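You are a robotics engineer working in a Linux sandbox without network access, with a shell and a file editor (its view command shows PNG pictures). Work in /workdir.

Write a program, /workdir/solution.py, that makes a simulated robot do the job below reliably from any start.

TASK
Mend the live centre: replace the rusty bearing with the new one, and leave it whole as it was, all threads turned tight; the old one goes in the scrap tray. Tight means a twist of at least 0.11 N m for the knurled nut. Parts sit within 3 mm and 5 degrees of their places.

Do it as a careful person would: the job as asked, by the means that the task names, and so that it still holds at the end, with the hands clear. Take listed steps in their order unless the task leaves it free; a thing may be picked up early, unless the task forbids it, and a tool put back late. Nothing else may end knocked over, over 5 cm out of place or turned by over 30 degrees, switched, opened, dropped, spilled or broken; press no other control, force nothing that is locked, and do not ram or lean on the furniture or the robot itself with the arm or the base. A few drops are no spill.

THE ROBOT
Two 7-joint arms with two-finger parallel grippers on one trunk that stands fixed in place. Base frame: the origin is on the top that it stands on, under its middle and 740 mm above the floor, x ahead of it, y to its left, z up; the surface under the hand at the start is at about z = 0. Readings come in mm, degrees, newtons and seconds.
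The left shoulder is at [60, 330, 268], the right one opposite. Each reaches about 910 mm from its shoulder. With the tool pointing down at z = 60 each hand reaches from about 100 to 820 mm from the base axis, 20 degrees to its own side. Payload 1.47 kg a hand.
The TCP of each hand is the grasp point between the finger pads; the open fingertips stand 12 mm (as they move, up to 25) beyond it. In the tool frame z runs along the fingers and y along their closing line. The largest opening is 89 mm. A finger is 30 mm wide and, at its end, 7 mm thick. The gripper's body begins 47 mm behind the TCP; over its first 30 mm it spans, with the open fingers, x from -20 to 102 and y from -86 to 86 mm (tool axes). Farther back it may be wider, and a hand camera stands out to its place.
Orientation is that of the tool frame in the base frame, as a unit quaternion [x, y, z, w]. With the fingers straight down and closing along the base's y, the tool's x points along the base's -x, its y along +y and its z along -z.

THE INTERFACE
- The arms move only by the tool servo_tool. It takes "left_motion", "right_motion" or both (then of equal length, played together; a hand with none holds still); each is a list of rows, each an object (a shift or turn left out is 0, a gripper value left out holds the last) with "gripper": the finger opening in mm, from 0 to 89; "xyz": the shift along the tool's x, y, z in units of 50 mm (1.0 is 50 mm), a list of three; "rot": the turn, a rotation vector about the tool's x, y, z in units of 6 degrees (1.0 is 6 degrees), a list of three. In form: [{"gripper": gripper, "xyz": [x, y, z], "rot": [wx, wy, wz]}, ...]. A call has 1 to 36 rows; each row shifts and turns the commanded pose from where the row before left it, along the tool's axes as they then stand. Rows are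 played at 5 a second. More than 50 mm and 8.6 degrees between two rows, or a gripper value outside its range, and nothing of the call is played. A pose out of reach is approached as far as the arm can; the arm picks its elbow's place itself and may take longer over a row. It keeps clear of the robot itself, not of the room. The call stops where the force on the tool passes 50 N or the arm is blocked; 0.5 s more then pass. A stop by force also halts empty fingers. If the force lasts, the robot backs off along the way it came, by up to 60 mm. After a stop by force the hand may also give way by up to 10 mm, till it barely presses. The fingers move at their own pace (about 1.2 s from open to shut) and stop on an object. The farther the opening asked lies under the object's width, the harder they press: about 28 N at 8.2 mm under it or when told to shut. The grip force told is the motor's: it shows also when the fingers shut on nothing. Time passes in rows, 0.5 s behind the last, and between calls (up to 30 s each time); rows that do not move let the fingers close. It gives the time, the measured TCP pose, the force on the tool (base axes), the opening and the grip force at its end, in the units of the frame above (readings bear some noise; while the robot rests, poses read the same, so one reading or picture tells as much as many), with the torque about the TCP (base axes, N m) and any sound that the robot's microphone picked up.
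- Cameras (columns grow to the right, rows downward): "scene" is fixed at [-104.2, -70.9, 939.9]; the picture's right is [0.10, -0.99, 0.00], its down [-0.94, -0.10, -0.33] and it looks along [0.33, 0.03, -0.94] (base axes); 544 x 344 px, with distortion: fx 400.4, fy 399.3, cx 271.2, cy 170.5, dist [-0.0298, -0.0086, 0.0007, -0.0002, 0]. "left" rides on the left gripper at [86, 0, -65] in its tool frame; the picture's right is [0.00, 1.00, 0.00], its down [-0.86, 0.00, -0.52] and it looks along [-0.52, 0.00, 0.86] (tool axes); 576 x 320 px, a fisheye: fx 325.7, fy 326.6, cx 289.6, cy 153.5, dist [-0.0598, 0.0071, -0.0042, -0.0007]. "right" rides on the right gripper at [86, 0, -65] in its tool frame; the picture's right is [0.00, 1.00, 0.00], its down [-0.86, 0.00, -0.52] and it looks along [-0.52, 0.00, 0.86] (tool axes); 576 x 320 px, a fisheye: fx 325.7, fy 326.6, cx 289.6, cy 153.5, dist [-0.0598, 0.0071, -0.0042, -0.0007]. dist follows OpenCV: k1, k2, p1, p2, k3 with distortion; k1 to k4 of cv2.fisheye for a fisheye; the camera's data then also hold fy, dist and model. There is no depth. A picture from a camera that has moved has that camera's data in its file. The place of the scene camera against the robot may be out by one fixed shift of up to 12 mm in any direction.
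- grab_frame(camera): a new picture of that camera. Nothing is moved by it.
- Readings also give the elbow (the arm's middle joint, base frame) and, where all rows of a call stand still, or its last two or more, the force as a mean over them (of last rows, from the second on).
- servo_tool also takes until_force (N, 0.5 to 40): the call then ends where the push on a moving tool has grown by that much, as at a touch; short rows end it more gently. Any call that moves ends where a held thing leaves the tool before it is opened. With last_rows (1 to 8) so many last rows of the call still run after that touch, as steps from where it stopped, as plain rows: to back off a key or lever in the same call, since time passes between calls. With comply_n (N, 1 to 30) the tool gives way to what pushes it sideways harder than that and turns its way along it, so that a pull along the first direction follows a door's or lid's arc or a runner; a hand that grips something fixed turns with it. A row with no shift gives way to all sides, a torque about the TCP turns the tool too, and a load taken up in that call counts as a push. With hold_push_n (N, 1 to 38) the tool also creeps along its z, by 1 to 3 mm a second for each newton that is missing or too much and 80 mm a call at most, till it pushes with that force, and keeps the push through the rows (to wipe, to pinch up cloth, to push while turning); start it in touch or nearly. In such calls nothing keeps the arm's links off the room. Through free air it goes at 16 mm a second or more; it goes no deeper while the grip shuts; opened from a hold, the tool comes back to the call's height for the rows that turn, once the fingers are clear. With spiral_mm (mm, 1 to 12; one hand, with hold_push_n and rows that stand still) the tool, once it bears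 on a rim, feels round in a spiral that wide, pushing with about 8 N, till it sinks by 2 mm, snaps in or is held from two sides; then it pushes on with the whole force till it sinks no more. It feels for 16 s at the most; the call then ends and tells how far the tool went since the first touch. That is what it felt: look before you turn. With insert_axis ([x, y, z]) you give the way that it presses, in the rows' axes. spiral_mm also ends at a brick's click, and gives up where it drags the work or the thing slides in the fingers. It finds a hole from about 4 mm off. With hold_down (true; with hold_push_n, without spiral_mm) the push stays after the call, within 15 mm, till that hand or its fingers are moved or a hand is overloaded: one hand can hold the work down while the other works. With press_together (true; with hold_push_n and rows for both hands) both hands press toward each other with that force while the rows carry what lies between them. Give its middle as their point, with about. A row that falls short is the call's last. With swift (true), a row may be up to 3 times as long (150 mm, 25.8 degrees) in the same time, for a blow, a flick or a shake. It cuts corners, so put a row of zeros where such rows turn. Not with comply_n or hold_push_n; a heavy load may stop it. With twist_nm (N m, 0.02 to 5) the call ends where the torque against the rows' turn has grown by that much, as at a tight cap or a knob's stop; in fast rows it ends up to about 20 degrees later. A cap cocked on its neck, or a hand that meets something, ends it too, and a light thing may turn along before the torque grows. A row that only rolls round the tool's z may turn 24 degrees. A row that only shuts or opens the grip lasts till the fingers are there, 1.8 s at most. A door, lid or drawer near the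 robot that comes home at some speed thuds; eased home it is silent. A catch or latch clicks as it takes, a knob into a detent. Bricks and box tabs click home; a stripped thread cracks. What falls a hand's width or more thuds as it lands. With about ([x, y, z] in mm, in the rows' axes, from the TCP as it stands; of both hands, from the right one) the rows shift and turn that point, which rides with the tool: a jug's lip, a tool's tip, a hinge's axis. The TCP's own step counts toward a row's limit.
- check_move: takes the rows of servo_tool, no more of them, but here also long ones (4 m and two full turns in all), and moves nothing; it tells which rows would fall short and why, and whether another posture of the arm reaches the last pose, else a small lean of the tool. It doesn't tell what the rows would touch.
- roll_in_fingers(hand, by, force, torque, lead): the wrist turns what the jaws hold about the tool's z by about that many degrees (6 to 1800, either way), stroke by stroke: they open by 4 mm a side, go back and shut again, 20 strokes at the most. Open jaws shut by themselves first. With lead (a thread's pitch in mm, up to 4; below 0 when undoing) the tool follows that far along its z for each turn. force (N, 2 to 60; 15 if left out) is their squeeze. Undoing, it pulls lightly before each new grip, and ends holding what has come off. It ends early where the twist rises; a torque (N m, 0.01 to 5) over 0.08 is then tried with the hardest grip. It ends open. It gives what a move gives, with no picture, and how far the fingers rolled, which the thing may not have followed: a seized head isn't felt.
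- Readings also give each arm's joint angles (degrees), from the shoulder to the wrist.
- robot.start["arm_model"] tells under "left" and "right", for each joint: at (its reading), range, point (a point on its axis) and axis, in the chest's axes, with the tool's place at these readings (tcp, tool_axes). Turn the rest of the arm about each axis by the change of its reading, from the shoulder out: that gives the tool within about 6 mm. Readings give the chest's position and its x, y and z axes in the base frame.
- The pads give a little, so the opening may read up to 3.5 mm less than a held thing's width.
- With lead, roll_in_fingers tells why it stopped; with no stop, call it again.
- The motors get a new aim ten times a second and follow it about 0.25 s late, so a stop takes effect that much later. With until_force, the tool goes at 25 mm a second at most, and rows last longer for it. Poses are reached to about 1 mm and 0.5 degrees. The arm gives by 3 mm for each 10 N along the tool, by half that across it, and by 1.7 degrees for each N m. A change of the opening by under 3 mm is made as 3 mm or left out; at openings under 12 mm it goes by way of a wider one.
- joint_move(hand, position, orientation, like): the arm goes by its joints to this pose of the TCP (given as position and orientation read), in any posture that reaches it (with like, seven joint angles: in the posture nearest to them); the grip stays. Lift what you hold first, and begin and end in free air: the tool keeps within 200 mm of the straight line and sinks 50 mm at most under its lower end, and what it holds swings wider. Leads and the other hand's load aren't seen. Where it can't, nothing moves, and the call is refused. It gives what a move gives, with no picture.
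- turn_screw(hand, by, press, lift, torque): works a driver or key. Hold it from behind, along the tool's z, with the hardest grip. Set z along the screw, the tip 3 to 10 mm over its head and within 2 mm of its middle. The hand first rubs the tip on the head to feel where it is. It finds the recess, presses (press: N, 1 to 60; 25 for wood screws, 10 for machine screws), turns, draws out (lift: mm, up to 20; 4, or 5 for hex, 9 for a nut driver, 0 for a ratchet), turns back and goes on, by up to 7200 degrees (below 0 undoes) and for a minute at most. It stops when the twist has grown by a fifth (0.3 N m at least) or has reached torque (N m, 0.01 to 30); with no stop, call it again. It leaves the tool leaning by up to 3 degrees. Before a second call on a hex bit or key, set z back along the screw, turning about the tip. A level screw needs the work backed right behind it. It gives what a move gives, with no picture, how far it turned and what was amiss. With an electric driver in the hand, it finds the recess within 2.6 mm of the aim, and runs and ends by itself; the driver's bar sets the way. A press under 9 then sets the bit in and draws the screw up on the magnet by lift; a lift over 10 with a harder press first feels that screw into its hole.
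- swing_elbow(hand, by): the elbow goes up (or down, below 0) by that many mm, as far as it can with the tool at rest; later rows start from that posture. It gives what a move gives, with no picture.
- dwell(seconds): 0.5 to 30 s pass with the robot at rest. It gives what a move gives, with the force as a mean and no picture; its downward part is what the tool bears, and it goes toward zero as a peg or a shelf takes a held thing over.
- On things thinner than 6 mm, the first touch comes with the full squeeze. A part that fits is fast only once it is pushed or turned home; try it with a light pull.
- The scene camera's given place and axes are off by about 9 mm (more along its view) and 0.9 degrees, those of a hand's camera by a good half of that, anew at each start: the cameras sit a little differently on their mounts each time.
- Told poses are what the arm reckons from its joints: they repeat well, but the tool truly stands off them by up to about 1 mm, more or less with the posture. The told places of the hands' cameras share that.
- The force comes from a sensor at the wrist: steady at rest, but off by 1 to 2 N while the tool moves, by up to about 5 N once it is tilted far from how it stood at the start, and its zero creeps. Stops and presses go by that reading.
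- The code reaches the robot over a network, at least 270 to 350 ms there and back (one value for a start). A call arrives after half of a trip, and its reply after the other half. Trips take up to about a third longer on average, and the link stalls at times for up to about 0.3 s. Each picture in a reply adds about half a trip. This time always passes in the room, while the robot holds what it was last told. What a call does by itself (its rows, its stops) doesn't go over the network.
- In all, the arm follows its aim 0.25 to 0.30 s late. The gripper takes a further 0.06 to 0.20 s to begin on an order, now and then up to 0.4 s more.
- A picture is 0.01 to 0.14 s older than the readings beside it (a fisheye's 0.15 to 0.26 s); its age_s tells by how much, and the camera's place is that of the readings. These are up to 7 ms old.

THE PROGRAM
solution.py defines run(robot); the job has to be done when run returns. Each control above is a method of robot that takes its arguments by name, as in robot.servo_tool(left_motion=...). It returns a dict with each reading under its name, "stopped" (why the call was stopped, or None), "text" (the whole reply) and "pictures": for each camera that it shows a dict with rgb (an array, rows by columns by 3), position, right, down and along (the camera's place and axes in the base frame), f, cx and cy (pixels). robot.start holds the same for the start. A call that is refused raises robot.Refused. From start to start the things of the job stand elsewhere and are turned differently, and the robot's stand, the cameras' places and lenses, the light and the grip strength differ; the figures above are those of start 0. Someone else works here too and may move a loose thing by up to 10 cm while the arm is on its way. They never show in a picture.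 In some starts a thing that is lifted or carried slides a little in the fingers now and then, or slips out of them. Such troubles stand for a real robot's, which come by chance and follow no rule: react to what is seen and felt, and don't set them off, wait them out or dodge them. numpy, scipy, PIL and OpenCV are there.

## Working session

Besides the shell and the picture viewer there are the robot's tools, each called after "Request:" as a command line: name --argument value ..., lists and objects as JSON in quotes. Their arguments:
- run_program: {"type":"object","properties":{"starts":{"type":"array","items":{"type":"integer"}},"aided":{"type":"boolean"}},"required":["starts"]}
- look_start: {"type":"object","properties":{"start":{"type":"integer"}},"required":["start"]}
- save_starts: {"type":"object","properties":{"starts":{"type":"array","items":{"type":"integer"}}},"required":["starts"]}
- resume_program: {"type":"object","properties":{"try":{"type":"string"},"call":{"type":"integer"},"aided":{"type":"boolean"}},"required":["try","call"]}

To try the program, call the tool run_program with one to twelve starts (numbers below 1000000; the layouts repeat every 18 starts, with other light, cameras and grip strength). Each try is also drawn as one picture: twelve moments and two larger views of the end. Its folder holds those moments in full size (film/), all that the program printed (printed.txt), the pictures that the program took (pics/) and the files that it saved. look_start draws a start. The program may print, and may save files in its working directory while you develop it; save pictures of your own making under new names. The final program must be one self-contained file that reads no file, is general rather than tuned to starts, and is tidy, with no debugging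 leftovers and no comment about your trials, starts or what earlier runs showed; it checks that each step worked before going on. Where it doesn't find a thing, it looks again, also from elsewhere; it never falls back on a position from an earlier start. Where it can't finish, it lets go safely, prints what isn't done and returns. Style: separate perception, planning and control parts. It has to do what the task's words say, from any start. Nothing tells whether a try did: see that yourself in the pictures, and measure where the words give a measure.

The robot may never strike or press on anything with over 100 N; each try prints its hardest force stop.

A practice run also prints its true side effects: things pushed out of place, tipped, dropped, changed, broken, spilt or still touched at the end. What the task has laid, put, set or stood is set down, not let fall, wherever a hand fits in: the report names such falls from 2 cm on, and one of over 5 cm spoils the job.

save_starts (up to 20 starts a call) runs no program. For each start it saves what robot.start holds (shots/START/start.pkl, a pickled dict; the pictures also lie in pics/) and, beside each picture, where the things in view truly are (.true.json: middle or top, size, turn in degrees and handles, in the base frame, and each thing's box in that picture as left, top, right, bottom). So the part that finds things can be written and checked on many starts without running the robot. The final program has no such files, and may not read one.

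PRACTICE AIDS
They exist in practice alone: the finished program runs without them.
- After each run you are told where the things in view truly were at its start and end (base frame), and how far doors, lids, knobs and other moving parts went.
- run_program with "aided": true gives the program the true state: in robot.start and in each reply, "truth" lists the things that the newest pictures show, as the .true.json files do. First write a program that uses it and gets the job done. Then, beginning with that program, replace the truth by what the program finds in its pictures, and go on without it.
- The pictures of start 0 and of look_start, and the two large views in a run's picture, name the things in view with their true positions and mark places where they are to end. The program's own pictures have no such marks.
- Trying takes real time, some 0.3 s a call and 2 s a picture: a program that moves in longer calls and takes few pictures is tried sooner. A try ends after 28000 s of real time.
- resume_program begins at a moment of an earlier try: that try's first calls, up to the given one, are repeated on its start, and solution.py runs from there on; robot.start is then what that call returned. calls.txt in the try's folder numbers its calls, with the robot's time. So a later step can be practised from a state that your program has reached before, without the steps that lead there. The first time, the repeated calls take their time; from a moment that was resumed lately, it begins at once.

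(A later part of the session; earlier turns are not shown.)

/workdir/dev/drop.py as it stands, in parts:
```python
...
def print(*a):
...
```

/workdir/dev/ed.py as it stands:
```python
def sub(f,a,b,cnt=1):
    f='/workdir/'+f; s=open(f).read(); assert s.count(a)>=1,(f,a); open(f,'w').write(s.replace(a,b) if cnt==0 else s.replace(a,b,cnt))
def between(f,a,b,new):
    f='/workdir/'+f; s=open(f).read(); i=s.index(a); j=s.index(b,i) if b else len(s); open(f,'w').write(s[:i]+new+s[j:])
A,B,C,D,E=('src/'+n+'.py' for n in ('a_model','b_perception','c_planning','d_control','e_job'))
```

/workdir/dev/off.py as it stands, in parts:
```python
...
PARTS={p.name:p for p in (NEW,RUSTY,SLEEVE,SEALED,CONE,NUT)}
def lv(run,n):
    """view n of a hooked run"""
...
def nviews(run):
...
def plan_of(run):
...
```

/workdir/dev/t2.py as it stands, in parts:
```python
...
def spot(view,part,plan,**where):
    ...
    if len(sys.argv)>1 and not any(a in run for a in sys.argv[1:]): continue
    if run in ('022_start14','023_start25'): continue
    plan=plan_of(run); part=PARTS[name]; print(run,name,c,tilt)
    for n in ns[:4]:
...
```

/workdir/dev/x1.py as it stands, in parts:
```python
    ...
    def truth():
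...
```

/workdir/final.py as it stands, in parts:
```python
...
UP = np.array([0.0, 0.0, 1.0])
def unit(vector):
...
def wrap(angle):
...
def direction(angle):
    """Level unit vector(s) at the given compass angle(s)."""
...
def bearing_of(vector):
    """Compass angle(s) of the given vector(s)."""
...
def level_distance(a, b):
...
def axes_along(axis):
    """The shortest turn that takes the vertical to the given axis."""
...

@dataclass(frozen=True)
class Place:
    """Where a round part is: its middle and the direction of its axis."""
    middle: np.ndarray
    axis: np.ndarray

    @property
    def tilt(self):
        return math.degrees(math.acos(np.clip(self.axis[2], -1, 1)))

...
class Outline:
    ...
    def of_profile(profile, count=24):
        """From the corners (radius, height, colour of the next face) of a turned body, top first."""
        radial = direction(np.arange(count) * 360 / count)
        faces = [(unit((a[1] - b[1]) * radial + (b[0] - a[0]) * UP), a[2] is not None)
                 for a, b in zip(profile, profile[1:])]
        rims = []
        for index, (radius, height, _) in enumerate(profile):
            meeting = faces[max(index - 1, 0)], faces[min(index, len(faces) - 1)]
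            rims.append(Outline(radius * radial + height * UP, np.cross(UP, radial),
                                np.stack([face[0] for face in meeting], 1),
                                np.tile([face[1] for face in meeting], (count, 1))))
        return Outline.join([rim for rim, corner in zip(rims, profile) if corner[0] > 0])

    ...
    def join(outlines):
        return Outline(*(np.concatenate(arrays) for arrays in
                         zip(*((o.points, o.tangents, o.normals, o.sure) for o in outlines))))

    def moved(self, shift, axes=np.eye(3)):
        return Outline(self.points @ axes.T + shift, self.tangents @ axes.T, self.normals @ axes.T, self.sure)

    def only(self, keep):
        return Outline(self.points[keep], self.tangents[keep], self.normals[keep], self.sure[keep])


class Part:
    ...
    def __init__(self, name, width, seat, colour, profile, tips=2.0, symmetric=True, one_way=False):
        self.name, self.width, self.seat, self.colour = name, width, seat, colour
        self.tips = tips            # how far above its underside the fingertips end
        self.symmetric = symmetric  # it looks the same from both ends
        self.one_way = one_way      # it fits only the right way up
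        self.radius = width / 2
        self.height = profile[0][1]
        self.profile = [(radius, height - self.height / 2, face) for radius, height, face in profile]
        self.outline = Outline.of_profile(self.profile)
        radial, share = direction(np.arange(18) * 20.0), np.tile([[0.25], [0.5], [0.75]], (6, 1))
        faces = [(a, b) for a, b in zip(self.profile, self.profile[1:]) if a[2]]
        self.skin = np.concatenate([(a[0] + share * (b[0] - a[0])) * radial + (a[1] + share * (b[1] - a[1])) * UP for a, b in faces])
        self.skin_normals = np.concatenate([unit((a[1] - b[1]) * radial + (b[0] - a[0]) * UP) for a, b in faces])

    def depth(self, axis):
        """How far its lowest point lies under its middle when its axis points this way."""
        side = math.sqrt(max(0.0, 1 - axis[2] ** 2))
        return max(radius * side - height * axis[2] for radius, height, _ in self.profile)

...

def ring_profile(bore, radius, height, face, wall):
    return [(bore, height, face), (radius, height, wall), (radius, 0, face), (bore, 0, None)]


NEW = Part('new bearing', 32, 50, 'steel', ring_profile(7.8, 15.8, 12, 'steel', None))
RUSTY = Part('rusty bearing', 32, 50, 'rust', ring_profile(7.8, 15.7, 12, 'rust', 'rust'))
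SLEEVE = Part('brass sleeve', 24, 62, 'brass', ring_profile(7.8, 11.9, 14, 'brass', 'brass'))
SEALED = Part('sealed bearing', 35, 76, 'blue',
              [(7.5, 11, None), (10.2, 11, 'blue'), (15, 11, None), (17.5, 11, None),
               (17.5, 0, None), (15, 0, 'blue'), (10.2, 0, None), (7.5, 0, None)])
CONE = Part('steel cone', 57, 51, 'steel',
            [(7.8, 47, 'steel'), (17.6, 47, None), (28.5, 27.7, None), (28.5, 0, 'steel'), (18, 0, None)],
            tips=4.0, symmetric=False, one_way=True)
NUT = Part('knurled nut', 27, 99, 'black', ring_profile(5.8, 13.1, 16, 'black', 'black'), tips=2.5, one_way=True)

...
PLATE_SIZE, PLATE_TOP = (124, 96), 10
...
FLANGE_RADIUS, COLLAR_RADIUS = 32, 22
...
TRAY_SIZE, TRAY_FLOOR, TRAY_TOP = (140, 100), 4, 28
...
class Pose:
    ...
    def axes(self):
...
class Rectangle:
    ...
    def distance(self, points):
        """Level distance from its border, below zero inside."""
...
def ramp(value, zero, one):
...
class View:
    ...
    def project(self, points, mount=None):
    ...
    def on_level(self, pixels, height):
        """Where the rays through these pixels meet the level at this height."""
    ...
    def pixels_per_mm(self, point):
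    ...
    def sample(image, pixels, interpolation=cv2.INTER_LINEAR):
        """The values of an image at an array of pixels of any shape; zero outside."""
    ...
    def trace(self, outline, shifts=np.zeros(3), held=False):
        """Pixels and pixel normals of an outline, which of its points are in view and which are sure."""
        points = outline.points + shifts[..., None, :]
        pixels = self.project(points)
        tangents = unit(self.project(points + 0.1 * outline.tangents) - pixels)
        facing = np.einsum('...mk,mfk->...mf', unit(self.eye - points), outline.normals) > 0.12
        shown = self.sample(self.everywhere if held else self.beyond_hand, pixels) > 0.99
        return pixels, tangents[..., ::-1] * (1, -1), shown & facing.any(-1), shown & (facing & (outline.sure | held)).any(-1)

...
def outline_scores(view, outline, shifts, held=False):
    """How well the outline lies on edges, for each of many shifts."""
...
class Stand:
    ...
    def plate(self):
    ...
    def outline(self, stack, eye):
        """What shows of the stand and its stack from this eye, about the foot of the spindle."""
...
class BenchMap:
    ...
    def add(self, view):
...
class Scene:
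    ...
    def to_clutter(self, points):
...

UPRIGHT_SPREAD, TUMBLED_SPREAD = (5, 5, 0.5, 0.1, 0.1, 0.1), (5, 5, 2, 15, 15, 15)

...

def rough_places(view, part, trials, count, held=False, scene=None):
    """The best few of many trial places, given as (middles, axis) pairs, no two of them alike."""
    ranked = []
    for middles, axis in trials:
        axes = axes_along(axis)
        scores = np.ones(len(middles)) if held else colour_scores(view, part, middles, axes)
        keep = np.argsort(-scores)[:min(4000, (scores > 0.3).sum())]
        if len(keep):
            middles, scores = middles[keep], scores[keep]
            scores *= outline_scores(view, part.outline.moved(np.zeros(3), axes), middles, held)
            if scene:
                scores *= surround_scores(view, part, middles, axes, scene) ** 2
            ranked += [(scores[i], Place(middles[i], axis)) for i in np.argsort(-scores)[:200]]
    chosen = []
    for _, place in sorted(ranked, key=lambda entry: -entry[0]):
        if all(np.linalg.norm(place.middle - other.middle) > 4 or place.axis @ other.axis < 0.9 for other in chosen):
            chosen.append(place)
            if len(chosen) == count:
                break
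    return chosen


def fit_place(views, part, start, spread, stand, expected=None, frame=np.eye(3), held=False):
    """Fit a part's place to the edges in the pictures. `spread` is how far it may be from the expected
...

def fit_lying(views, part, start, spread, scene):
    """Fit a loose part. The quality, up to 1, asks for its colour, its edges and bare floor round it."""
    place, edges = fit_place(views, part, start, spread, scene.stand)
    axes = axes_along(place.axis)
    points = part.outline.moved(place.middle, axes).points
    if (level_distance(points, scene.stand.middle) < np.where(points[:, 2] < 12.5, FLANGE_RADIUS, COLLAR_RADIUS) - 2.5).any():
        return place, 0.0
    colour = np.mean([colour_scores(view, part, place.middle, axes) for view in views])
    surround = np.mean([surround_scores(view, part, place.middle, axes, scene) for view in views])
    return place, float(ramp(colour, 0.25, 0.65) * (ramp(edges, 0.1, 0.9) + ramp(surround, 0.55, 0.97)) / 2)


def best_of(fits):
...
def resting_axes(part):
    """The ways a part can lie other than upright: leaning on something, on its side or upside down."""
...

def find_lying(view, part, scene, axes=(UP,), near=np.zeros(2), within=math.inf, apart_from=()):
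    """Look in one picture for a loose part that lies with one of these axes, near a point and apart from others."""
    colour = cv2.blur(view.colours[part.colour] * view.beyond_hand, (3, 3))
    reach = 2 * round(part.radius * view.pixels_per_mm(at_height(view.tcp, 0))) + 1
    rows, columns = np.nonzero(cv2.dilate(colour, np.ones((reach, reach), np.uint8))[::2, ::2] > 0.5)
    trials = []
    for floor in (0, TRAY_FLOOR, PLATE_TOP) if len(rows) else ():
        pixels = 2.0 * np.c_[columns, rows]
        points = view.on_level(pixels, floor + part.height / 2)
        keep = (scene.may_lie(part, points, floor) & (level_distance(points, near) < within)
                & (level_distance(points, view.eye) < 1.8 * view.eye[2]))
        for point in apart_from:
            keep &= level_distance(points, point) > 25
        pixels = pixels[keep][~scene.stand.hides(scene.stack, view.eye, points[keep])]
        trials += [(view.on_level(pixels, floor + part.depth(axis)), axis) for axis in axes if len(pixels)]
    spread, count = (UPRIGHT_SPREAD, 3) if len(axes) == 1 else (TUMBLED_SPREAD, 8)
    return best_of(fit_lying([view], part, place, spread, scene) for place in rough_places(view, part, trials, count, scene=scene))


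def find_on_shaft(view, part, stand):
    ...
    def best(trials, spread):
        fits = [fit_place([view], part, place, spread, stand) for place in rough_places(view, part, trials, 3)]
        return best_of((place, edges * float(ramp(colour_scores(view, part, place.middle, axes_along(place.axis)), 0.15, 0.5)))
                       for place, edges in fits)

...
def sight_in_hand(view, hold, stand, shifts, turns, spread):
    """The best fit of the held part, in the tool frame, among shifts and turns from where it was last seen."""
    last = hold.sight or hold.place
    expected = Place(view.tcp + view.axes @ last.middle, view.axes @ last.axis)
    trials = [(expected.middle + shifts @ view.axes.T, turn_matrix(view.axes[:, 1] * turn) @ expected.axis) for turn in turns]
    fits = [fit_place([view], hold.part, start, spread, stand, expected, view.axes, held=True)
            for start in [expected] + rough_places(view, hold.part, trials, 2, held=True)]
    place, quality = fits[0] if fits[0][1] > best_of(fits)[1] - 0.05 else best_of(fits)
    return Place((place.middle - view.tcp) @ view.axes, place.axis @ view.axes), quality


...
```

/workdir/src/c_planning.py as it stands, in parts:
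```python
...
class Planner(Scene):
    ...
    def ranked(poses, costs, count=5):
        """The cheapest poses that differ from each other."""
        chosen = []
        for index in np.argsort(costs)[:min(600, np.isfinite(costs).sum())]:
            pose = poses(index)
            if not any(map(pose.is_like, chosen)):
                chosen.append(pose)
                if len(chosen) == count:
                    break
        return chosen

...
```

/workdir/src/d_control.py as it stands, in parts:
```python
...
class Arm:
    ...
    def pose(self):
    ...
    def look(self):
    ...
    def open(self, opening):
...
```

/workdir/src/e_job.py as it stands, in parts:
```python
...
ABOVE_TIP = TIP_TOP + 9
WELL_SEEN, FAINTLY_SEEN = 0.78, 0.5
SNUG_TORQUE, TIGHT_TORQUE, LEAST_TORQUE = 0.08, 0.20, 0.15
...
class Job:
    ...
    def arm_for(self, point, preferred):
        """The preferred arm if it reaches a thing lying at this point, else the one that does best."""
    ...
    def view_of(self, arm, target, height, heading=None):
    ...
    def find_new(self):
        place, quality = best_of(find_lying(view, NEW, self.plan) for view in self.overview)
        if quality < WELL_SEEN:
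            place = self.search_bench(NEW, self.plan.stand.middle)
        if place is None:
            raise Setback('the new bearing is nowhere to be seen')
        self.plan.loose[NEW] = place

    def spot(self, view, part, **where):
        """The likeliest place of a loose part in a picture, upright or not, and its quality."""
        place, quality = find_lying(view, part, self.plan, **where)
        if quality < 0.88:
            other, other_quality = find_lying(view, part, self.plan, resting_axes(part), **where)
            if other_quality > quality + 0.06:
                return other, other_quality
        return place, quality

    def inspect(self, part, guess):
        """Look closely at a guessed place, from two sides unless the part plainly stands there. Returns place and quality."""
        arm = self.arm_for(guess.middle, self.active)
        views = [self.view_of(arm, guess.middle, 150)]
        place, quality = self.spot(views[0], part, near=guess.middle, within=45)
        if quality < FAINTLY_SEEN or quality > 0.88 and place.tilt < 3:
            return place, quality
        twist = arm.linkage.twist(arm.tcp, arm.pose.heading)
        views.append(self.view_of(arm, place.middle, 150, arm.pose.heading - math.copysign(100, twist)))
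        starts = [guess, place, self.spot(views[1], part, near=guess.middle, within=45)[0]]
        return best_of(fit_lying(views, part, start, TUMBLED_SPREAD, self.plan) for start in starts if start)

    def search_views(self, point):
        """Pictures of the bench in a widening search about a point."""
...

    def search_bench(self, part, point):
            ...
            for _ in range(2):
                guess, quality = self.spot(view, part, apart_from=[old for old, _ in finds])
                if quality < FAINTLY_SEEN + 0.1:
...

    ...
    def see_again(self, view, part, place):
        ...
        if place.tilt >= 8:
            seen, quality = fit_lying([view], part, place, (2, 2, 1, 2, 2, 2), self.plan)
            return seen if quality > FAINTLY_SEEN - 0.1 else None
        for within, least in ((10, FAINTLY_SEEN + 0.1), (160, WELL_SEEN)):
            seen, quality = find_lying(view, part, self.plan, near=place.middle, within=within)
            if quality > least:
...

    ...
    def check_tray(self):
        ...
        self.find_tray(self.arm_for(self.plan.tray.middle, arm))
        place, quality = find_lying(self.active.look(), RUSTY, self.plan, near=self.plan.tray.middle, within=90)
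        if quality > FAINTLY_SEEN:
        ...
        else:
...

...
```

View /workdir/pics/m.png

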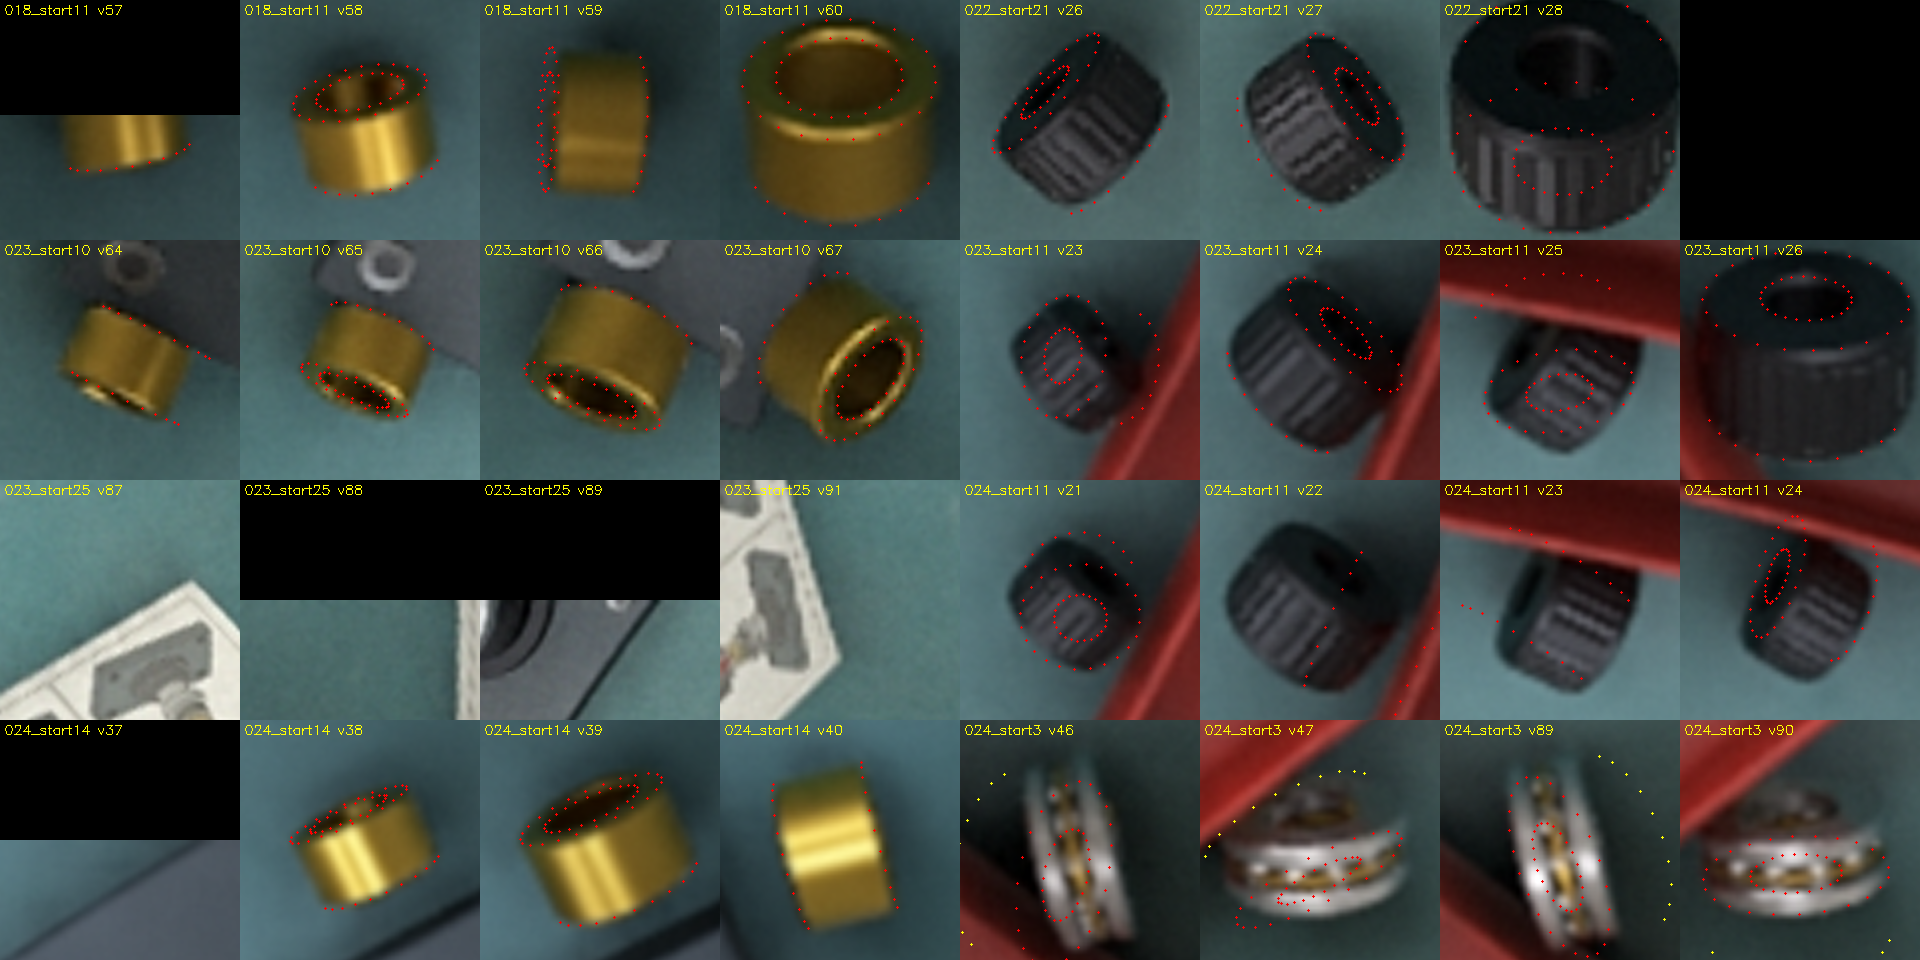

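```bash
cd /workdir && cat > /tmp/e2.py <<'E'
exec(open('dev/ed.py').read())
# ---- model: faces that show their colour only when turned up
sub(A,'''@dataclass(frozen=True)
class Outline:
    """Points on the sharp rims of a body, each with its tangent and the normals of the two faces
    that meet there. A point is 'sure' to show while a face with a telling colour is in view."""
    points: np.ndarray
    tangents: np.ndarray
    normals: np.ndarray
    sure: np.ndarray
''','''def least_rise(colour):
    """How far up a face must point to show this colour: bare steel mirrors the mat unless it faces the lights."""
    return {None: 2.0, 'steel': 0.6}.get(colour, -2.0)


@dataclass(frozen=True)
class Outline:
    """Points on the sharp rims of a body, each with its tangent and the normals of the two faces
    that meet there. A point is 'sure' to show while one of them is in view and shows its colour."""
    points: np.ndarray
    tangents: np.ndarray
    normals: np.ndarray
    least_rises: np.ndarray
''')
sub(A,"UP), a[2] is not None)","UP), least_rise(a[2]))")
sub(A,"o.normals, o.sure)","o.normals, o.least_rises)")
sub(A,"self.normals @ axes.T, self.sure)","self.normals @ axes.T, self.least_rises)")
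sub(A,"self.normals[keep], self.sure[keep])","self.normals[keep], self.least_rises[keep])")
between(A,"        radial, share = direction(np.arange(18)","    def depth(self, axis):",'''        radial, share = direction(np.arange(27) * 360 / 27), np.tile([[0.25], [0.5], [0.75]], (9, 1))
        self.skin = [((a[0] + share * (b[0] - a[0])) * radial + (a[1] + share * (b[1] - a[1])) * UP,
                      unit((a[1] - b[1]) * radial + (b[0] - a[0]) * UP), a[2])
                     for a, b in zip(self.profile, self.profile[1:]) if a[2]]  # points, normals and colour of each face

''')
sub(A,"ring_profile(7.8, 15.8, 12, 'steel', None))","ring_profile(7.8, 15.8, 12, 'steel'))")
sub(A,"12, 'rust', 'rust'))","12, 'rust'))"); sub(A,"14, 'brass', 'brass'))","14, 'brass'))"); sub(A,"16, 'black', 'black')","16, 'black')")
sub(A,'''def ring_profile(bore, radius, height, face, wall):
    return [(bore, height, face), (radius, height, wall), (radius, 0, face), (bore, 0, None)]''','''def ring_profile(bore, radius, height, colour):
    return [(bore, height, colour), (radius, height, colour), (radius, 0, colour), (bore, 0, None)]''')
sub(A,"(17.5, 11, None),\n","(17.5, 11, 'steel'),\n")
sub(A,"(17.6, 47, None), (28.5, 27.7, None)","(17.6, 47, 'steel'), (28.5, 27.7, 'steel')")
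sub(B,"        return pixels, tangents[..., ::-1] * (1, -1), shown & facing.any(-1), shown & (facing & (outline.sure | held)).any(-1)",
"""        telling = held | (outline.normals[..., 2] > outline.least_rises)
        return pixels, tangents[..., ::-1] * (1, -1), shown & facing.any(-1), shown & (facing & telling).any(-1)""")
between(B,"UPRIGHT_SPREAD, TUMBLED_SPREAD =","def rough_places(",'''RESTING_SPREAD, LEANING_SPREAD = (5, 5, 0.5, 0.1, 0.1, 10), (5, 5, 2, 15, 15, 15)


def colour_scores(view, part, middles, axes):
    """How much of the part's skin shows its colour, for each of many middles."""
    total, weight = np.zeros(middles.shape[:-1]), 0.5
    for points, normals, colour in part.skin:
        telling = normals @ axes[2] > least_rise(colour)
        if telling.any():
            points = middles[..., None, :] + points[telling] @ axes.T
            pixels = view.project(points)
            facing = (unit(view.eye - points) * (normals[telling] @ axes.T)).sum(-1)
            weights = ramp(facing, 0.15, 0.4) * view.sample(view.beyond_hand, pixels)
            total, weight = total + (weights * view.sample(view.colours[colour], pixels)).sum(-1), weight + weights.sum(-1)
    return total / weight


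def silhouette(view, part, middles, axes):
    """Pixels all round the part's silhouette and the outward normals there, for each of many middles."""
    centres, outward = view.project(middles)[..., None, :], direction(np.arange(20) * 18.0)[:, :2]
    support = ((view.project(middles[..., None, :] + part.outline.points[::2] @ axes.T) - centres) @ outward.T).max(-2)
    reach = support[..., None, :] / np.maximum(outward @ outward.T, 1e-3)
    return centres + reach.min(-1, keepdims=True) * outward, outward[reach.argmin(-1)]


def surround_scores(view, part, middles, axes, scene):
    """For each of many middles: how much bare floor shows round the part, and how much of its silhouette
    stands out against that floor; what is hidden counts half. On the dark plate, anything of another colour
    or lighter than the part's rim passes for floor."""
    rim, normals = silhouette(view, part, middles, axes)
    step = normals * (1 + 1.6 * view.pixels_per_mm(middles))[..., None, None]
    inner, outer, ring = rim - step, rim + step, rim + 2 * step
    on_plate = view.on_level(ring, PLATE_TOP)
    lighter = ramp(view.sample(view.lightness, ring) - view.sample(view.lightness, inner), 0.05, 0.25)
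    floor = np.where(scene.stand.plate.distance(on_plate) < 3, np.maximum(1 - view.sample(view.colours[part.colour], ring), lighter),
                     np.maximum(view.sample(view.colours['mat'], ring), view.sample(view.colours['red'], ring)))
    contrast = ramp(np.linalg.norm(view.sample(view.tones, outer) - view.sample(view.tones, inner), axis=-1), 0.03, 0.11)
    covered = (scene.to_clutter(view.on_level(ring, 0)) < 4) | (level_distance(on_plate, scene.stand.middle) < FLANGE_RADIUS + 3)
    shown = view.sample(view.beyond_hand, ring)
    return [(shown * np.maximum(score, 0.5 * covered) + 0.5 * (1 - shown)).mean(-1) for score in (floor, floor * contrast)]


''')
sub(B,"scores *= surround_scores(view, part, middles, axes, scene) ** 2","scores *= np.prod(surround_scores(view, part, middles, axes, scene), 0) ** 1.5")
sub(B,'''def fit_lying(views, part, start, spread, scene):
    """Fit a loose part. The quality, up to 1, asks for its colour, its edges and bare floor round it."""
    place, edges = fit_place(views, part, start, spread, scene.stand)
''','''def fit_lying(views, part, start, scene):
    """Fit a loose part. The quality, up to 1, asks for its colour, its edges and bare floor round it."""
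    leaning = abs(wrap(4 * start.tilt)) > 8
    place, edges = fit_place(views, part, start, LEANING_SPREAD if leaning else RESTING_SPREAD, scene.stand)
''')
sub(B,'''    surround = np.mean([surround_scores(view, part, place.middle, axes, scene) for view in views])
    return place, float(ramp(colour, 0.25, 0.65) * (ramp(edges, 0.1, 0.9) + ramp(surround, 0.55, 0.97)) / 2)
''','''    floor, contrast = np.mean([surround_scores(view, part, place.middle, axes, scene) for view in views], 0)
    place_dbg[:]=colour,edges,floor,contrast
    shape = (ramp(edges, 0.1, 0.9) + ramp(floor, 0.55, 0.97) + ramp(contrast, 0.3, 0.9)) / 3
    return place, float(ramp(colour, 0.25, 0.65) * shape - 0.04 * leaning)
place_dbg=[]
''')
sub(B,'''    spread, count = (UPRIGHT_SPREAD, 3) if len(axes) == 1 else (TUMBLED_SPREAD, 8)
    return best_of(fit_lying([view], part, place, spread, scene) for place in rough_places(view, part, trials, count, scene=scene))''','''    starts = rough_places(view, part, trials, 3 if len(axes) == 1 else 8, scene=scene)
    return best_of(fit_lying([view], part, start, scene) for start in starts)''')
sub(B,"    colour = cv2.blur(view.colours[part.colour] * view.beyond_hand, (3, 3))","    colours = [part.colour] if len(axes) == 1 else [colour for _, _, colour in part.skin]\n    colour = cv2.blur(np.max([view.colours[name] for name in colours], 0) * view.beyond_hand, (3, 3))")
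sub(E,"fit_lying(views, part, start, TUMBLED_SPREAD, self.plan)","fit_lying(views, part, start, self.plan)")
sub(E,"fit_lying([view], part, place, (2, 2, 1, 2, 2, 2), self.plan)","fit_lying([view], part, place, self.plan)")
E
python3 /tmp/e2.py; sed -i "s/if run in ('022_start14','023_start25'): continue/if run in ('022_start14','023_start25','023_start2'): continue/; s/plan=plan_of(run)/run='\/workdir\/runs\/'+run; plan=plan_of(run)/" dev/t2.py; python3 dev/t2.py
```

```text
/workdir/runs/018_start11 brass sleeve [423.0, -36.0, 12.0] 90
    57 [422.3 -35.6  11.9] t90@128 q0.68 err 0.8
    58 [422.  -35.3  11.8] t90@126 q0.97 err 1.3
    59 [421.8 -35.4  11.9] t90@127 q0.97 err 1.3
    60 [422.9 -36.2  11.8] t90@127 q0.98 err 0.3
/workdir/runs/022_start21 knurled nut [5.0, 519.0, 14.0] 90
    26 [  3.2 518.9   7.9] t0@83 q0.87 err 6.3
    27 [  4.9 518.8  13.1] t90@66 q0.91 err 1.0
    28 [  3.1 514.4   7.7] t0@46 q0.87 err 8.0
/workdir/runs/023_start10 brass sleeve [254.0, -189.0, 13.0] 134
    64 [ 253.6 -188.3    7. ] t0@33 q0.89 err 6.1
    65 [ 252.8 -189.5    7. ] t0@153 q0.86 err 6.2
    66 [ 253.5 -189.8   12.6] t52@92 q0.92 err 1.0
    67 [ 253.3 -189.5   12.5] t51@87 q0.94 err 1.0
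/workdir/runs/023_start11 knurled nut [140.0, 132.0, 14.0] 90
    23 [139.6 128.9   8. ] t0@48 q0.88 err 6.8
    24 [139.6 129.2   8. ] t0@24 q0.85 err 6.7
    25 [135.4 133.9   8. ] t0@82 q0.79 err 7.8
    26 [138.9 131.8  12.9] t90@34 q0.97 err 1.5
/workdir/runs/024_start11 knurled nut [135.0, 128.0, 13.0] 90
    21 [133.4 127.8  13. ] t90@40 q0.89 err 1.6
    22 [135.3 125.5   8. ] t0@46 q0.78 err 5.6
    23 [130.2 129.2   8. ] t0@145 q0.72 err 7.0
    24 [133.6 127.3  13. ] t90@44 q0.94 err 1.6
/workdir/runs/024_start14 brass sleeve [241.0, 173.0, 12.0] 90
    37 None err None
    38 [241.  171.9  11.8] t90@86 q0.96 err 1.1
    39 [241.8 171.9  11.7] t90@85 q0.93 err 1.4
    40 [242.2 172.2  11.8] t90@87 q0.95 err 1.5
/workdir/runs/024_start3 new bearing [176.0, -126.0, 15.0] 90
    46 [ 169.  -120.8   16.2] t54@139 q0.46 err 8.8
    47 [ 175.2 -126.9   15.8] t90@166 q0.81 err 1.5
    89 [ 171.4 -124.7   16.6] t55@19 q0.54 err 5.0
    90 [ 175.3 -127.5   15.8] t90@165 q0.80 err 1.8
```

```bash
cd /workdir && cat > dev/t3.py <<'E'
exec(open('dev/off.py').read())
f=lambda r: f"{r[0].middle.round(1)} t{r[0].tilt:.0f}@{bearing_of(r[0].axis)%180:.0f} q{r[1]:.2f} {np.round(place_dbg,2)}" if r[0] else 'None'
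for run,part,ns in (('018_start11',SLEEVE,(58,59)),('022_start21',NUT,(26,27)),('023_start10',SLEEVE,(65,66)),('023_start11',NUT,(24,25)),('024_start11',NUT,(22,23)),('024_start14',SLEEVE,(38,39)),('024_start3',NEW,(46,47))):
    run='/workdir/runs/'+run; plan=plan_of(run); vs=[lv(run,n) for n in ns]; v=vs[0]; c=np.array(v.truth[part.name]['centre'])
    plan.stack=[p for p in v.stack if p is not part]; plan.tray=Rectangle(*v.d['tray'],TRAY_SIZE); print(run[-12:],part.name,c,v.truth[part.name]['tilt'])
    ax=resting_axes(part)
    for kind in ([UP],[a for a in ax if abs(a[2])<.01],[a for a in ax if abs(a[2])>.01]):
        for v in vs:
            s=find_lying(v,part,plan,kind,near=c,within=45)
            if s[0]: print(f'    {s[1]:.2f} ->',f(fit_lying(vs,part,s[0],plan)))
E
python3 dev/t3.py
```

```text
/018_start11 brass sleeve [423. -36.  12.] 90
    0.86 -> [422.2 -35.8   7.1] t0@126 q0.82 [0.66 0.5  1.   0.87]
    0.51 -> [422.5 -35.5   7.1] t0@4 q0.82 [0.66 0.5  1.   0.87]
    0.97 -> [422.  -35.1  11.6] t90@126 q0.98 [0.89 0.86 1.   1.  ]
    0.97 -> [421.9 -35.2  11.7] t90@126 q0.97 [0.88 0.83 1.   1.  ]
    0.83 -> [423.6 -35.1  11.5] t34@90 q0.73 [0.69 0.42 1.   0.85]
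    0.64 -> [421.6 -33.   14.5] t62@134 q0.65 [0.78 0.37 1.   0.74]
/022_start21 knurled nut [  5. 519.  14.] 90
    0.87 -> [  3.1 518.8   8. ] t0@84 q0.81 [0.76 0.57 1.   0.81]
    0.83 -> [  5.7 517.6   8.1] t0@81 q0.85 [0.79 0.53 1.   0.91]
    0.92 -> [  4.6 518.7  13. ] t90@65 q0.92 [0.87 0.71 1.   1.  ]
    0.91 -> [  4.7 518.8  13. ] t90@66 q0.92 [0.87 0.71 1.   1.  ]
    0.81 -> [  6.  518.8  12.3] t27@169 q0.81 [0.75 0.56 1.   0.88]
    0.87 -> [  4.9 518.2  12.7] t51@56 q0.83 [0.82 0.59 1.   1.  ]
/023_start10 brass sleeve [ 254. -189.   13.] 134
    0.86 -> [ 253.  -189.8    7. ] t0@180 q0.84 [0.82 0.52 1.   0.95]
    0.85 -> [ 253.2 -189.8    7. ] t0@62 q0.84 [0.83 0.52 1.   0.95]
    0.84 -> [ 253.9 -190.4   11.9] t90@164 q0.83 [0.78 0.49 0.99 0.95]
    0.86 -> [ 254.1 -190.4   11.9] t90@165 q0.84 [0.76 0.53 0.98 0.94]
    0.89 -> [ 253.3 -189.6   12.2] t52@92 q0.91 [0.92 0.79 1.   1.  ]
    0.92 -> [ 253.1 -189.3   11.6] t52@92 q0.91 [0.93 0.79 1.   1.  ]
/023_start11 knurled nut [140. 132.  14.] 90
    0.85 -> [139.9 129.2   7.8] t0@14 q0.66 [0.61 0.51 0.95 0.74]
    0.79 -> [135.1 133.7   7.7] t0@88 q0.67 [0.64 0.55 0.87 0.74]
    0.84 -> [140.5 131.9  13.5] t90@125 q0.72 [0.62 0.5  0.94 0.84]
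    0.67 -> [132.2 135.4  13.1] t90@130 q0.51 [0.7  0.54 0.84 0.47]
    0.85 -> [139.9 132.9  11.5] t23@160 q0.83 [0.72 0.63 0.97 0.87]
    0.80 -> [138.4 132.1  13.7] t65@148 q0.79 [0.7  0.59 0.94 0.87]
/024_start11 knurled nut [135. 128.  13.] 90
    0.78 -> [135.4 125.2   7.7] t0@53 q0.70 [0.65 0.47 0.93 0.75]
    0.72 -> [130.  129.4   7.7] t0@172 q0.63 [0.64 0.5  0.83 0.75]
    0.80 -> [133.4 127.2  12.9] t90@44 q0.86 [0.72 0.76 0.88 0.87]
    0.68 -> [132.8 126.6  12.7] t90@97 q0.65 [0.73 0.49 0.84 0.76]
    0.82 -> [135.9 125.8  13.8] t55@142 q0.68 [0.67 0.59 0.84 0.81]
    0.80 -> [133.  128.4  15.4] t60@55 q0.67 [0.7  0.53 0.87 0.79]
/024_start14 brass sleeve [241. 173.  12.] 90
    0.83 -> [241.1 170.3   7. ] t0@91 q0.82 [0.73 0.48 1.   0.94]
    0.83 -> [241.  167.8   6.9] t0@86 q0.77 [0.64 0.4  1.   0.94]
    0.96 -> [241.4 171.8  11.6] t90@85 q0.94 [0.79 0.75 1.   1.  ]
    0.93 -> [241.6 171.8  11.5] t90@85 q0.92 [0.79 0.72 1.   1.  ]
    0.78 -> [242.5 172.7  14.1] t53@17 q0.78 [0.76 0.46 1.   0.94]
    0.81 -> [242.4 168.6  13.4] t62@167 q0.77 [0.69 0.49 0.98 0.86]
s/024_start3 new bearing [ 176. -126.   15.] 90
    0.16 -> [ 167.6 -130.1    6. ] t0@123 q0.04 [0.3  0.51 0.7  0.41]
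    0.21 -> [ 177.3 -127.9    5.9] t0@161 q0.12 [0.34 0.52 0.83 0.58]
    0.41 -> [ 175.3 -126.8   15.6] t90@166 q0.55 [0.67 0.93 0.66 0.54]
    0.81 -> [ 175.2 -127.    15.7] t90@166 q0.55 [0.67 0.92 0.66 0.54]
    0.46 -> [ 169.5 -119.8   17.5] t55@144 q0.49 [0.76 0.63 0.79 0.52]
    0.72 -> [ 169.5 -129.3   16.3] t56@20 q0.41 [0.84 0.64 0.68 0.52]
```

```bash
cd /workdir && cat > /tmp/e3.py <<'E'
exec(open('dev/ed.py').read())
sub(B,'''    step = normals * (1 + 1.6 * view.pixels_per_mm(middles))[..., None, None]
    inner, outer, ring = rim - step, rim + step, rim + 2 * step
    on_plate = view.on_level(ring, PLATE_TOP)
''','''    step = normals * (1 + 0.9 * view.pixels_per_mm(middles))[..., None, None]
    inner, outer, ring = rim - step, rim + step, rim + 3 * step
    on_mat, on_plate = view.on_level(ring, 0), view.on_level(ring, PLATE_TOP)
''')
sub(B,'''    covered = (scene.to_clutter(view.on_level(ring, 0)) < 4) | (level_distance(on_plate, scene.stand.middle) < FLANGE_RADIUS + 3)
    shown = view.sample(view.beyond_hand, ring)
    return [(shown * np.maximum(score, 0.5 * covered) + 0.5 * (1 - shown)).mean(-1) for score in (floor, floor * contrast)]
''','''    covered = (scene.to_clutter(on_mat) < 4) | (level_distance(on_plate, scene.stand.middle) < FLANGE_RADIUS + 3)
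    shaded = np.abs(scene.tray.distance(on_mat) - 8) < 12
    floor, shown = np.maximum(floor, 0.85 * shaded), view.sample(view.beyond_hand, ring)
    return [(shown * np.maximum(score, 0.5 * covered) + 0.5 * (1 - shown)).mean(-1) for score in (floor, floor * contrast)]
''')
between(B,"def rough_places(","    chosen = []\n    for _, place in sorted(ranked",'''def rough_places(views, part, trials, count, held=False, scene=None):
    """The best few of many trial places, given as (middles, axis) pairs, no two of them alike."""
    ranked = []
    for middles, axis in trials:
        axes = axes_along(axis)
        scores = np.ones(len(middles)) if held else np.mean([colour_scores(view, part, middles, axes) for view in views], 0)
        keep = np.argsort(-scores)[:min(4000, (scores > 0.3).sum())]
        if len(keep):
            middles, scores = middles[keep], scores[keep]
            scores *= np.mean([outline_scores(view, part.outline.moved(np.zeros(3), axes), middles, held) for view in views], 0)
            if scene:
                scores *= np.mean([surround_scores(view, part, middles, axes, scene) for view in views], 0).prod(0) ** 1.5
            ranked += [(scores[i], Place(middles[i], axis)) for i in np.argsort(-scores)[:200]]
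''')
sub(B,"rough_places(view, part, trials, 3)]","rough_places([view], part, trials, 3)]")
sub(B,"rough_places(view, hold.part,","rough_places([view], hold.part,")
sub(B,'''def find_lying(view, part, scene, axes=(UP,), near=np.zeros(2), within=math.inf, apart_from=()):
    """Look in one picture for a loose part that lies with one of these axes, near a point and apart from others."""
    colours = [part.colour] if len(axes) == 1 else [colour for _, _, colour in part.skin]
''','''def find_lying(views, part, scene, axes=(UP,), near=np.zeros(2), within=math.inf, apart_from=()):
    """Look for a loose part that lies with one of these axes, near a point and apart from others.
    The first picture suggests places, and all of them judge these."""
    view, colours = views[0], [part.colour] if len(axes) == 1 else [colour for _, _, colour in part.skin]
''')
sub(B,"starts = rough_places(view, part, trials, 3 if","starts = rough_places(views, part, trials, 3 if")
sub(B,"fit_lying([view], part, start, scene) for start in starts","fit_lying(views, part, start, scene) for start in starts")
sub(E,"find_lying(view, NEW, self.plan)","find_lying([view], NEW, self.plan)")
sub(E,"find_lying(view, part, self.plan, near=place.middle","find_lying([view], part, self.plan, near=place.middle")
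sub(E,"find_lying(self.active.look(), RUSTY","find_lying([self.active.look()], RUSTY")
between(E,"    def spot(self, view","    def search_views(",'''    def spot(self, views, part, **where):
        """The likeliest place of a loose part in the pictures, upright or not, and its quality."""
        place, quality = find_lying(views, part, self.plan, **where)
        if quality < PLAINLY_SEEN:
            other, other_quality = find_lying(views, part, self.plan, resting_axes(part), **where)
            if other_quality > quality + 0.02:
                return other, other_quality
        return place, quality

    def inspect(self, part, guess):
        """Look closely at a guessed place, from two sides if the part seems to be there. Returns place and quality."""
        arm = self.arm_for(guess.middle, self.active)
        views = [self.view_of(arm, guess.middle, 150)]
        place, quality = self.spot(views, part, near=guess.middle, within=45)
        if quality < FAINTLY_SEEN - 0.1:
            return place, quality
        twist = arm.linkage.twist(arm.tcp, arm.pose.heading)
        views.append(self.view_of(arm, place.middle, 150, arm.pose.heading - math.copysign(100, twist)))
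        return self.spot(views, part, near=place.middle, within=25)

''')
sub(E,"self.spot(view, part, apart_from","self.spot([view], part, apart_from")
sub(E,"WELL_SEEN, FAINTLY_SEEN = 0.78, 0.5","PLAINLY_SEEN, WELL_SEEN, FAINTLY_SEEN = 0.92, 0.78, 0.5")
E
python3 /tmp/e3.py; cat > dev/t3.py <<'E'
exec(open('dev/off.py').read())
def f(r):
    if not r[0]: return 'None'
    fit_lying(vs,part,r[0],plan)
    return f"{r[0].middle.round(1)} t{r[0].tilt:.0f}@{bearing_of(r[0].axis)%180:.0f} q{r[1]:.2f} {np.round(place_dbg,2)}"
for run,part,ns in (('018_start11',SLEEVE,(58,59)),('022_start21',NUT,(26,27)),('023_start10',SLEEVE,(65,66)),('023_start11',NUT,(24,25)),('024_start11',NUT,(22,23)),('024_start14',SLEEVE,(38,39)),('024_start3',NEW,(46,47))):
    run='/workdir/runs/'+run; plan=plan_of(run); vs=[lv(run,n) for n in ns]; v=vs[0]; c=np.array(v.truth[part.name]['centre'])
    plan.stack=[p for p in v.stack if p is not part]; plan.tray=Rectangle(*v.d['tray'],TRAY_SIZE); print(run[-12:],part.name,c,v.truth[part.name]['tilt'])
    for kind in ([UP],resting_axes(part)):
        t=time.time(); print('   ',[round(find_lying([v],part,plan,kind,near=c,within=45)[1],2) for v in vs],f(find_lying(vs,part,plan,kind,near=c,within=25)),f'{time.time()-t:.1f}s')
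E
python3 dev/t3.py
```

```text
/018_start11 brass sleeve [423. -36.  12.] 90
    [0.88, 0.54] [422.3 -35.7   7.2] t0@144 q0.74 [0.66 0.51 1.   0.74] 0.2s
    [0.97, 0.97] [422.  -35.   11.6] t90@126 q0.98 [0.89 0.88 1.   1.  ] 3.8s
/022_start21 knurled nut [  5. 519.  14.] 90
    [0.79, 0.81] [  5.2 520.5   8. ] t0@154 q0.75 [0.79 0.55 1.   0.7 ] 0.2s
    [0.92, 0.91] [  4.6 518.9  13.1] t90@66 q0.91 [0.87 0.71 1.   0.99] 5.0s
/023_start10 brass sleeve [ 254. -189.   13.] 134
    [0.86, 0.81] [ 252.8 -189.8    7. ] t0@5 q0.84 [0.82 0.51 1.   0.88] 0.2s
    [0.89, 0.92] [ 253.5 -189.8   12.8] t52@92 q0.91 [0.92 0.79 1.   1.  ] 4.7s
/023_start11 knurled nut [140. 132.  14.] 90
    [0.86, 0.78] [137.6 131.5   8.3] t0@29 q0.76 [0.71 0.49 1.   0.8 ] 0.3s
    [0.98, 0.79] [138.7 131.6  13.1] t90@37 q0.95 [0.65 0.77 0.98 0.9 ] 5.2s
/024_start11 knurled nut [135. 128.  13.] 90
    [0.79, 0.72] [132.6 126.8   8.3] t0@179 q0.73 [0.68 0.5  0.97 0.7 ] 0.3s
    [0.94, 0.82] [133.3 127.3  12.9] t90@44 q0.96 [0.72 0.76 0.98 0.96] 5.1s
/024_start14 brass sleeve [241. 173.  12.] 90
    [0.75, 0.84] [241.4 171.5   7. ] t0@117 q0.79 [0.75 0.46 1.   0.84] 0.2s
    [0.95, 0.9] [241.6 171.9  11.7] t90@85 q0.94 [0.79 0.71 1.   1.  ] 4.2s
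s/024_start3 new bearing [ 176. -126.   15.] 90
    [0.24, 0.21] [ 178.6 -129.3    6.1] t0@162 q0.14 [0.35 0.53 0.9  0.49] 0.2s
    [0.74, 0.89] [ 175.3 -126.9   15.6] t90@166 q0.84 [0.67 0.92 0.89 0.74] 2.0s
```

```bash
cd /workdir && cat > dev/t4.py <<'E'
exec(open('dev/off.py').read())
import re,collections
res=collections.defaultdict(list); fp=collections.defaultdict(list)
for run in sorted(glob.glob('/workdir/runs/021*')+glob.glob('/workdir/runs/020*')+glob.glob('/workdir/runs/024*')):
    if len(nviews(run))<25: continue
    plan=plan_of(run); seen=set()
    for m in re.finditer(r'find_lying v(\d+) ([a-z ]+) -> \(P\[ *(\S+) +(\S+) +(\S+) *\]t0@\S+ ([\d.]+)\) TRUE\[(\S+), (\S+), (\S+)\]t(\d+)',open(run+'/log.txt').read()):
        n,name=int(m[1]),m[2]; p=np.array([float(m[i]) for i in (3,4,5)]); q=float(m[6]); c=np.array([float(m[i]) for i in (7,8,9)]); tilt=int(m[10])
        if (n,name) in seen or 8<tilt<172 or np.linalg.norm(p-c)>15: continue
        seen.add((n,name)); v=lv(run,n); part=PARTS[name]
        if 'tray' in v.d: plan.tray=Rectangle(*v.d['tray'],TRAY_SIZE); plan.stack=[x for x in v.stack if x is not part]
        pl,q2=find_lying([v],part,plan,near=p,within=12)
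        if pl: fit_lying([v],part,pl,plan)
        res[name,'far' if n<=10 else 'near'].append((q,q2,level_distance(p,c),level_distance(pl.middle,c) if pl else 99,*place_dbg))
        if q2<0.8 and n>10: print(run[-12:],n,name,q,round(q2,2),np.round(place_dbg,2))
for k,a in res.items():
    a=np.array(a); print(k,len(a),'old',np.percentile(a[:,0],(0,10,50)).round(2),'new',np.percentile(a[:,1],(0,10,50)).round(2),'err',a[:,2].mean().round(2),a[:,3].mean().round(2),'parts',np.percentile(a[:,4:],10,axis=0).round(2))
E
python3 dev/t4.py
```

```text
s/020_start1 41 new bearing 0.74 0.77 [0.97 0.9  0.78 0.77]
/020_start10 43 rusty bearing 0.78 0.6 [0.93 0.85 0.77 0.5 ]
s/020_start2 39 rusty bearing 0.95 0.78 [0.93 0.87 0.93 0.59]
s/020_start3 39 rusty bearing 0.87 0.75 [0.96 0.86 0.86 0.64]
s/020_start3 68 rusty bearing 0.88 0.76 [0.93 0.64 1.   0.67]
s/020_start7 39 rusty bearing 0.86 0.7 [0.93 0.88 0.85 0.56]
/021_start12 39 rusty bearing 0.86 0.76 [0.95 0.89 0.86 0.64]
/021_start15 25 steel cone 1.0 0.79 [0.98 0.96 1.   0.53]
/021_start15 47 brass sleeve 0.74 0.71 [0.96 0.92 0.72 0.72]
/021_start15 75 rusty bearing 0.94 0.74 [0.96 0.8  0.96 0.52]
/021_start17 25 steel cone 1.0 0.79 [0.98 0.92 1.   0.53]
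/021_start17 57 steel cone 1.0 0.79 [0.98 0.93 1.   0.53]
s/021_start8 27 steel cone 1.0 0.77 [0.98 0.93 1.   0.49]
/024_start14 29 steel cone 0.84 0.66 [0.97 0.9  0.81 0.52]
s/024_start2 39 rusty bearing 0.9 0.75 [0.95 0.83 0.92 0.59]
s/024_start2 81 knurled nut 0.7 0.61 [0.97 0.65 0.78 0.65]
s/024_start2 82 knurled nut 0.79 0.72 [0.97 0.79 0.81 0.71]
s/024_start2 83 knurled nut 0.69 0.76 [0.95 0.77 0.84 0.73]
s/024_start2 97 knurled nut 0.86 0.63 [0.99 0.77 0.77 0.6 ]
s/024_start2 98 knurled nut 0.75 0.69 [0.99 0.77 0.78 0.72]
s/024_start2 107 knurled nut 0.65 0.55 [0.96 0.83 0.65 0.62]
s/024_start2 108 knurled nut 0.74 0.61 [0.97 0.79 0.71 0.61]
s/024_start2 110 knurled nut 0.8 0.72 [0.99 0.71 0.8  0.75]
s/024_start3 40 rusty bearing 0.83 0.73 [0.94 0.84 0.85 0.64]
s/024_start6 21 knurled nut 0.74 0.77 [0.96 0.93 0.82 0.71]
s/024_start6 22 knurled nut 0.85 0.8 [0.97 0.94 0.81 0.75]
('new bearing', 'far') 114 old [0.67 0.82 1.  ] new [0.58 0.86 0.98] err 5.85 6.26 parts [0.98 0.78 0.89 0.78]
('knurled nut', 'near') 48 old [0.39 0.7  0.91] new [0.55 0.71 0.95] err 1.11 0.92 parts [0.96 0.7  0.8  0.71]
('steel cone', 'near') 31 old [0.84 0.97 1.  ] new [0.66 0.79 0.93] err 0.87 0.87 parts [0.98 0.87 1.   0.53]
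('sealed bearing', 'near') 30 old [1. 1. 1.] new [0.88 0.89 0.92] err 0.92 0.92 parts [0.98 0.94 1.   0.7 ]
('brass sleeve', 'near') 44 old [0.74 0.96 1.  ] new [0.71 0.97 1.  ] err 0.94 0.94 parts [0.94 0.85 1.   0.99]
('rusty bearing', 'near') 36 old [0.78 0.86 0.97] new [0.6  0.75 0.9 ] err 1.7 1.65 parts [0.9  0.83 0.86 0.59]
('new bearing', 'near') 35 old [0.74 0.91 1.  ] new [0.77 0.95 0.99] err 0.89 0.88 parts [0.98 0.84 0.95 0.85]
```

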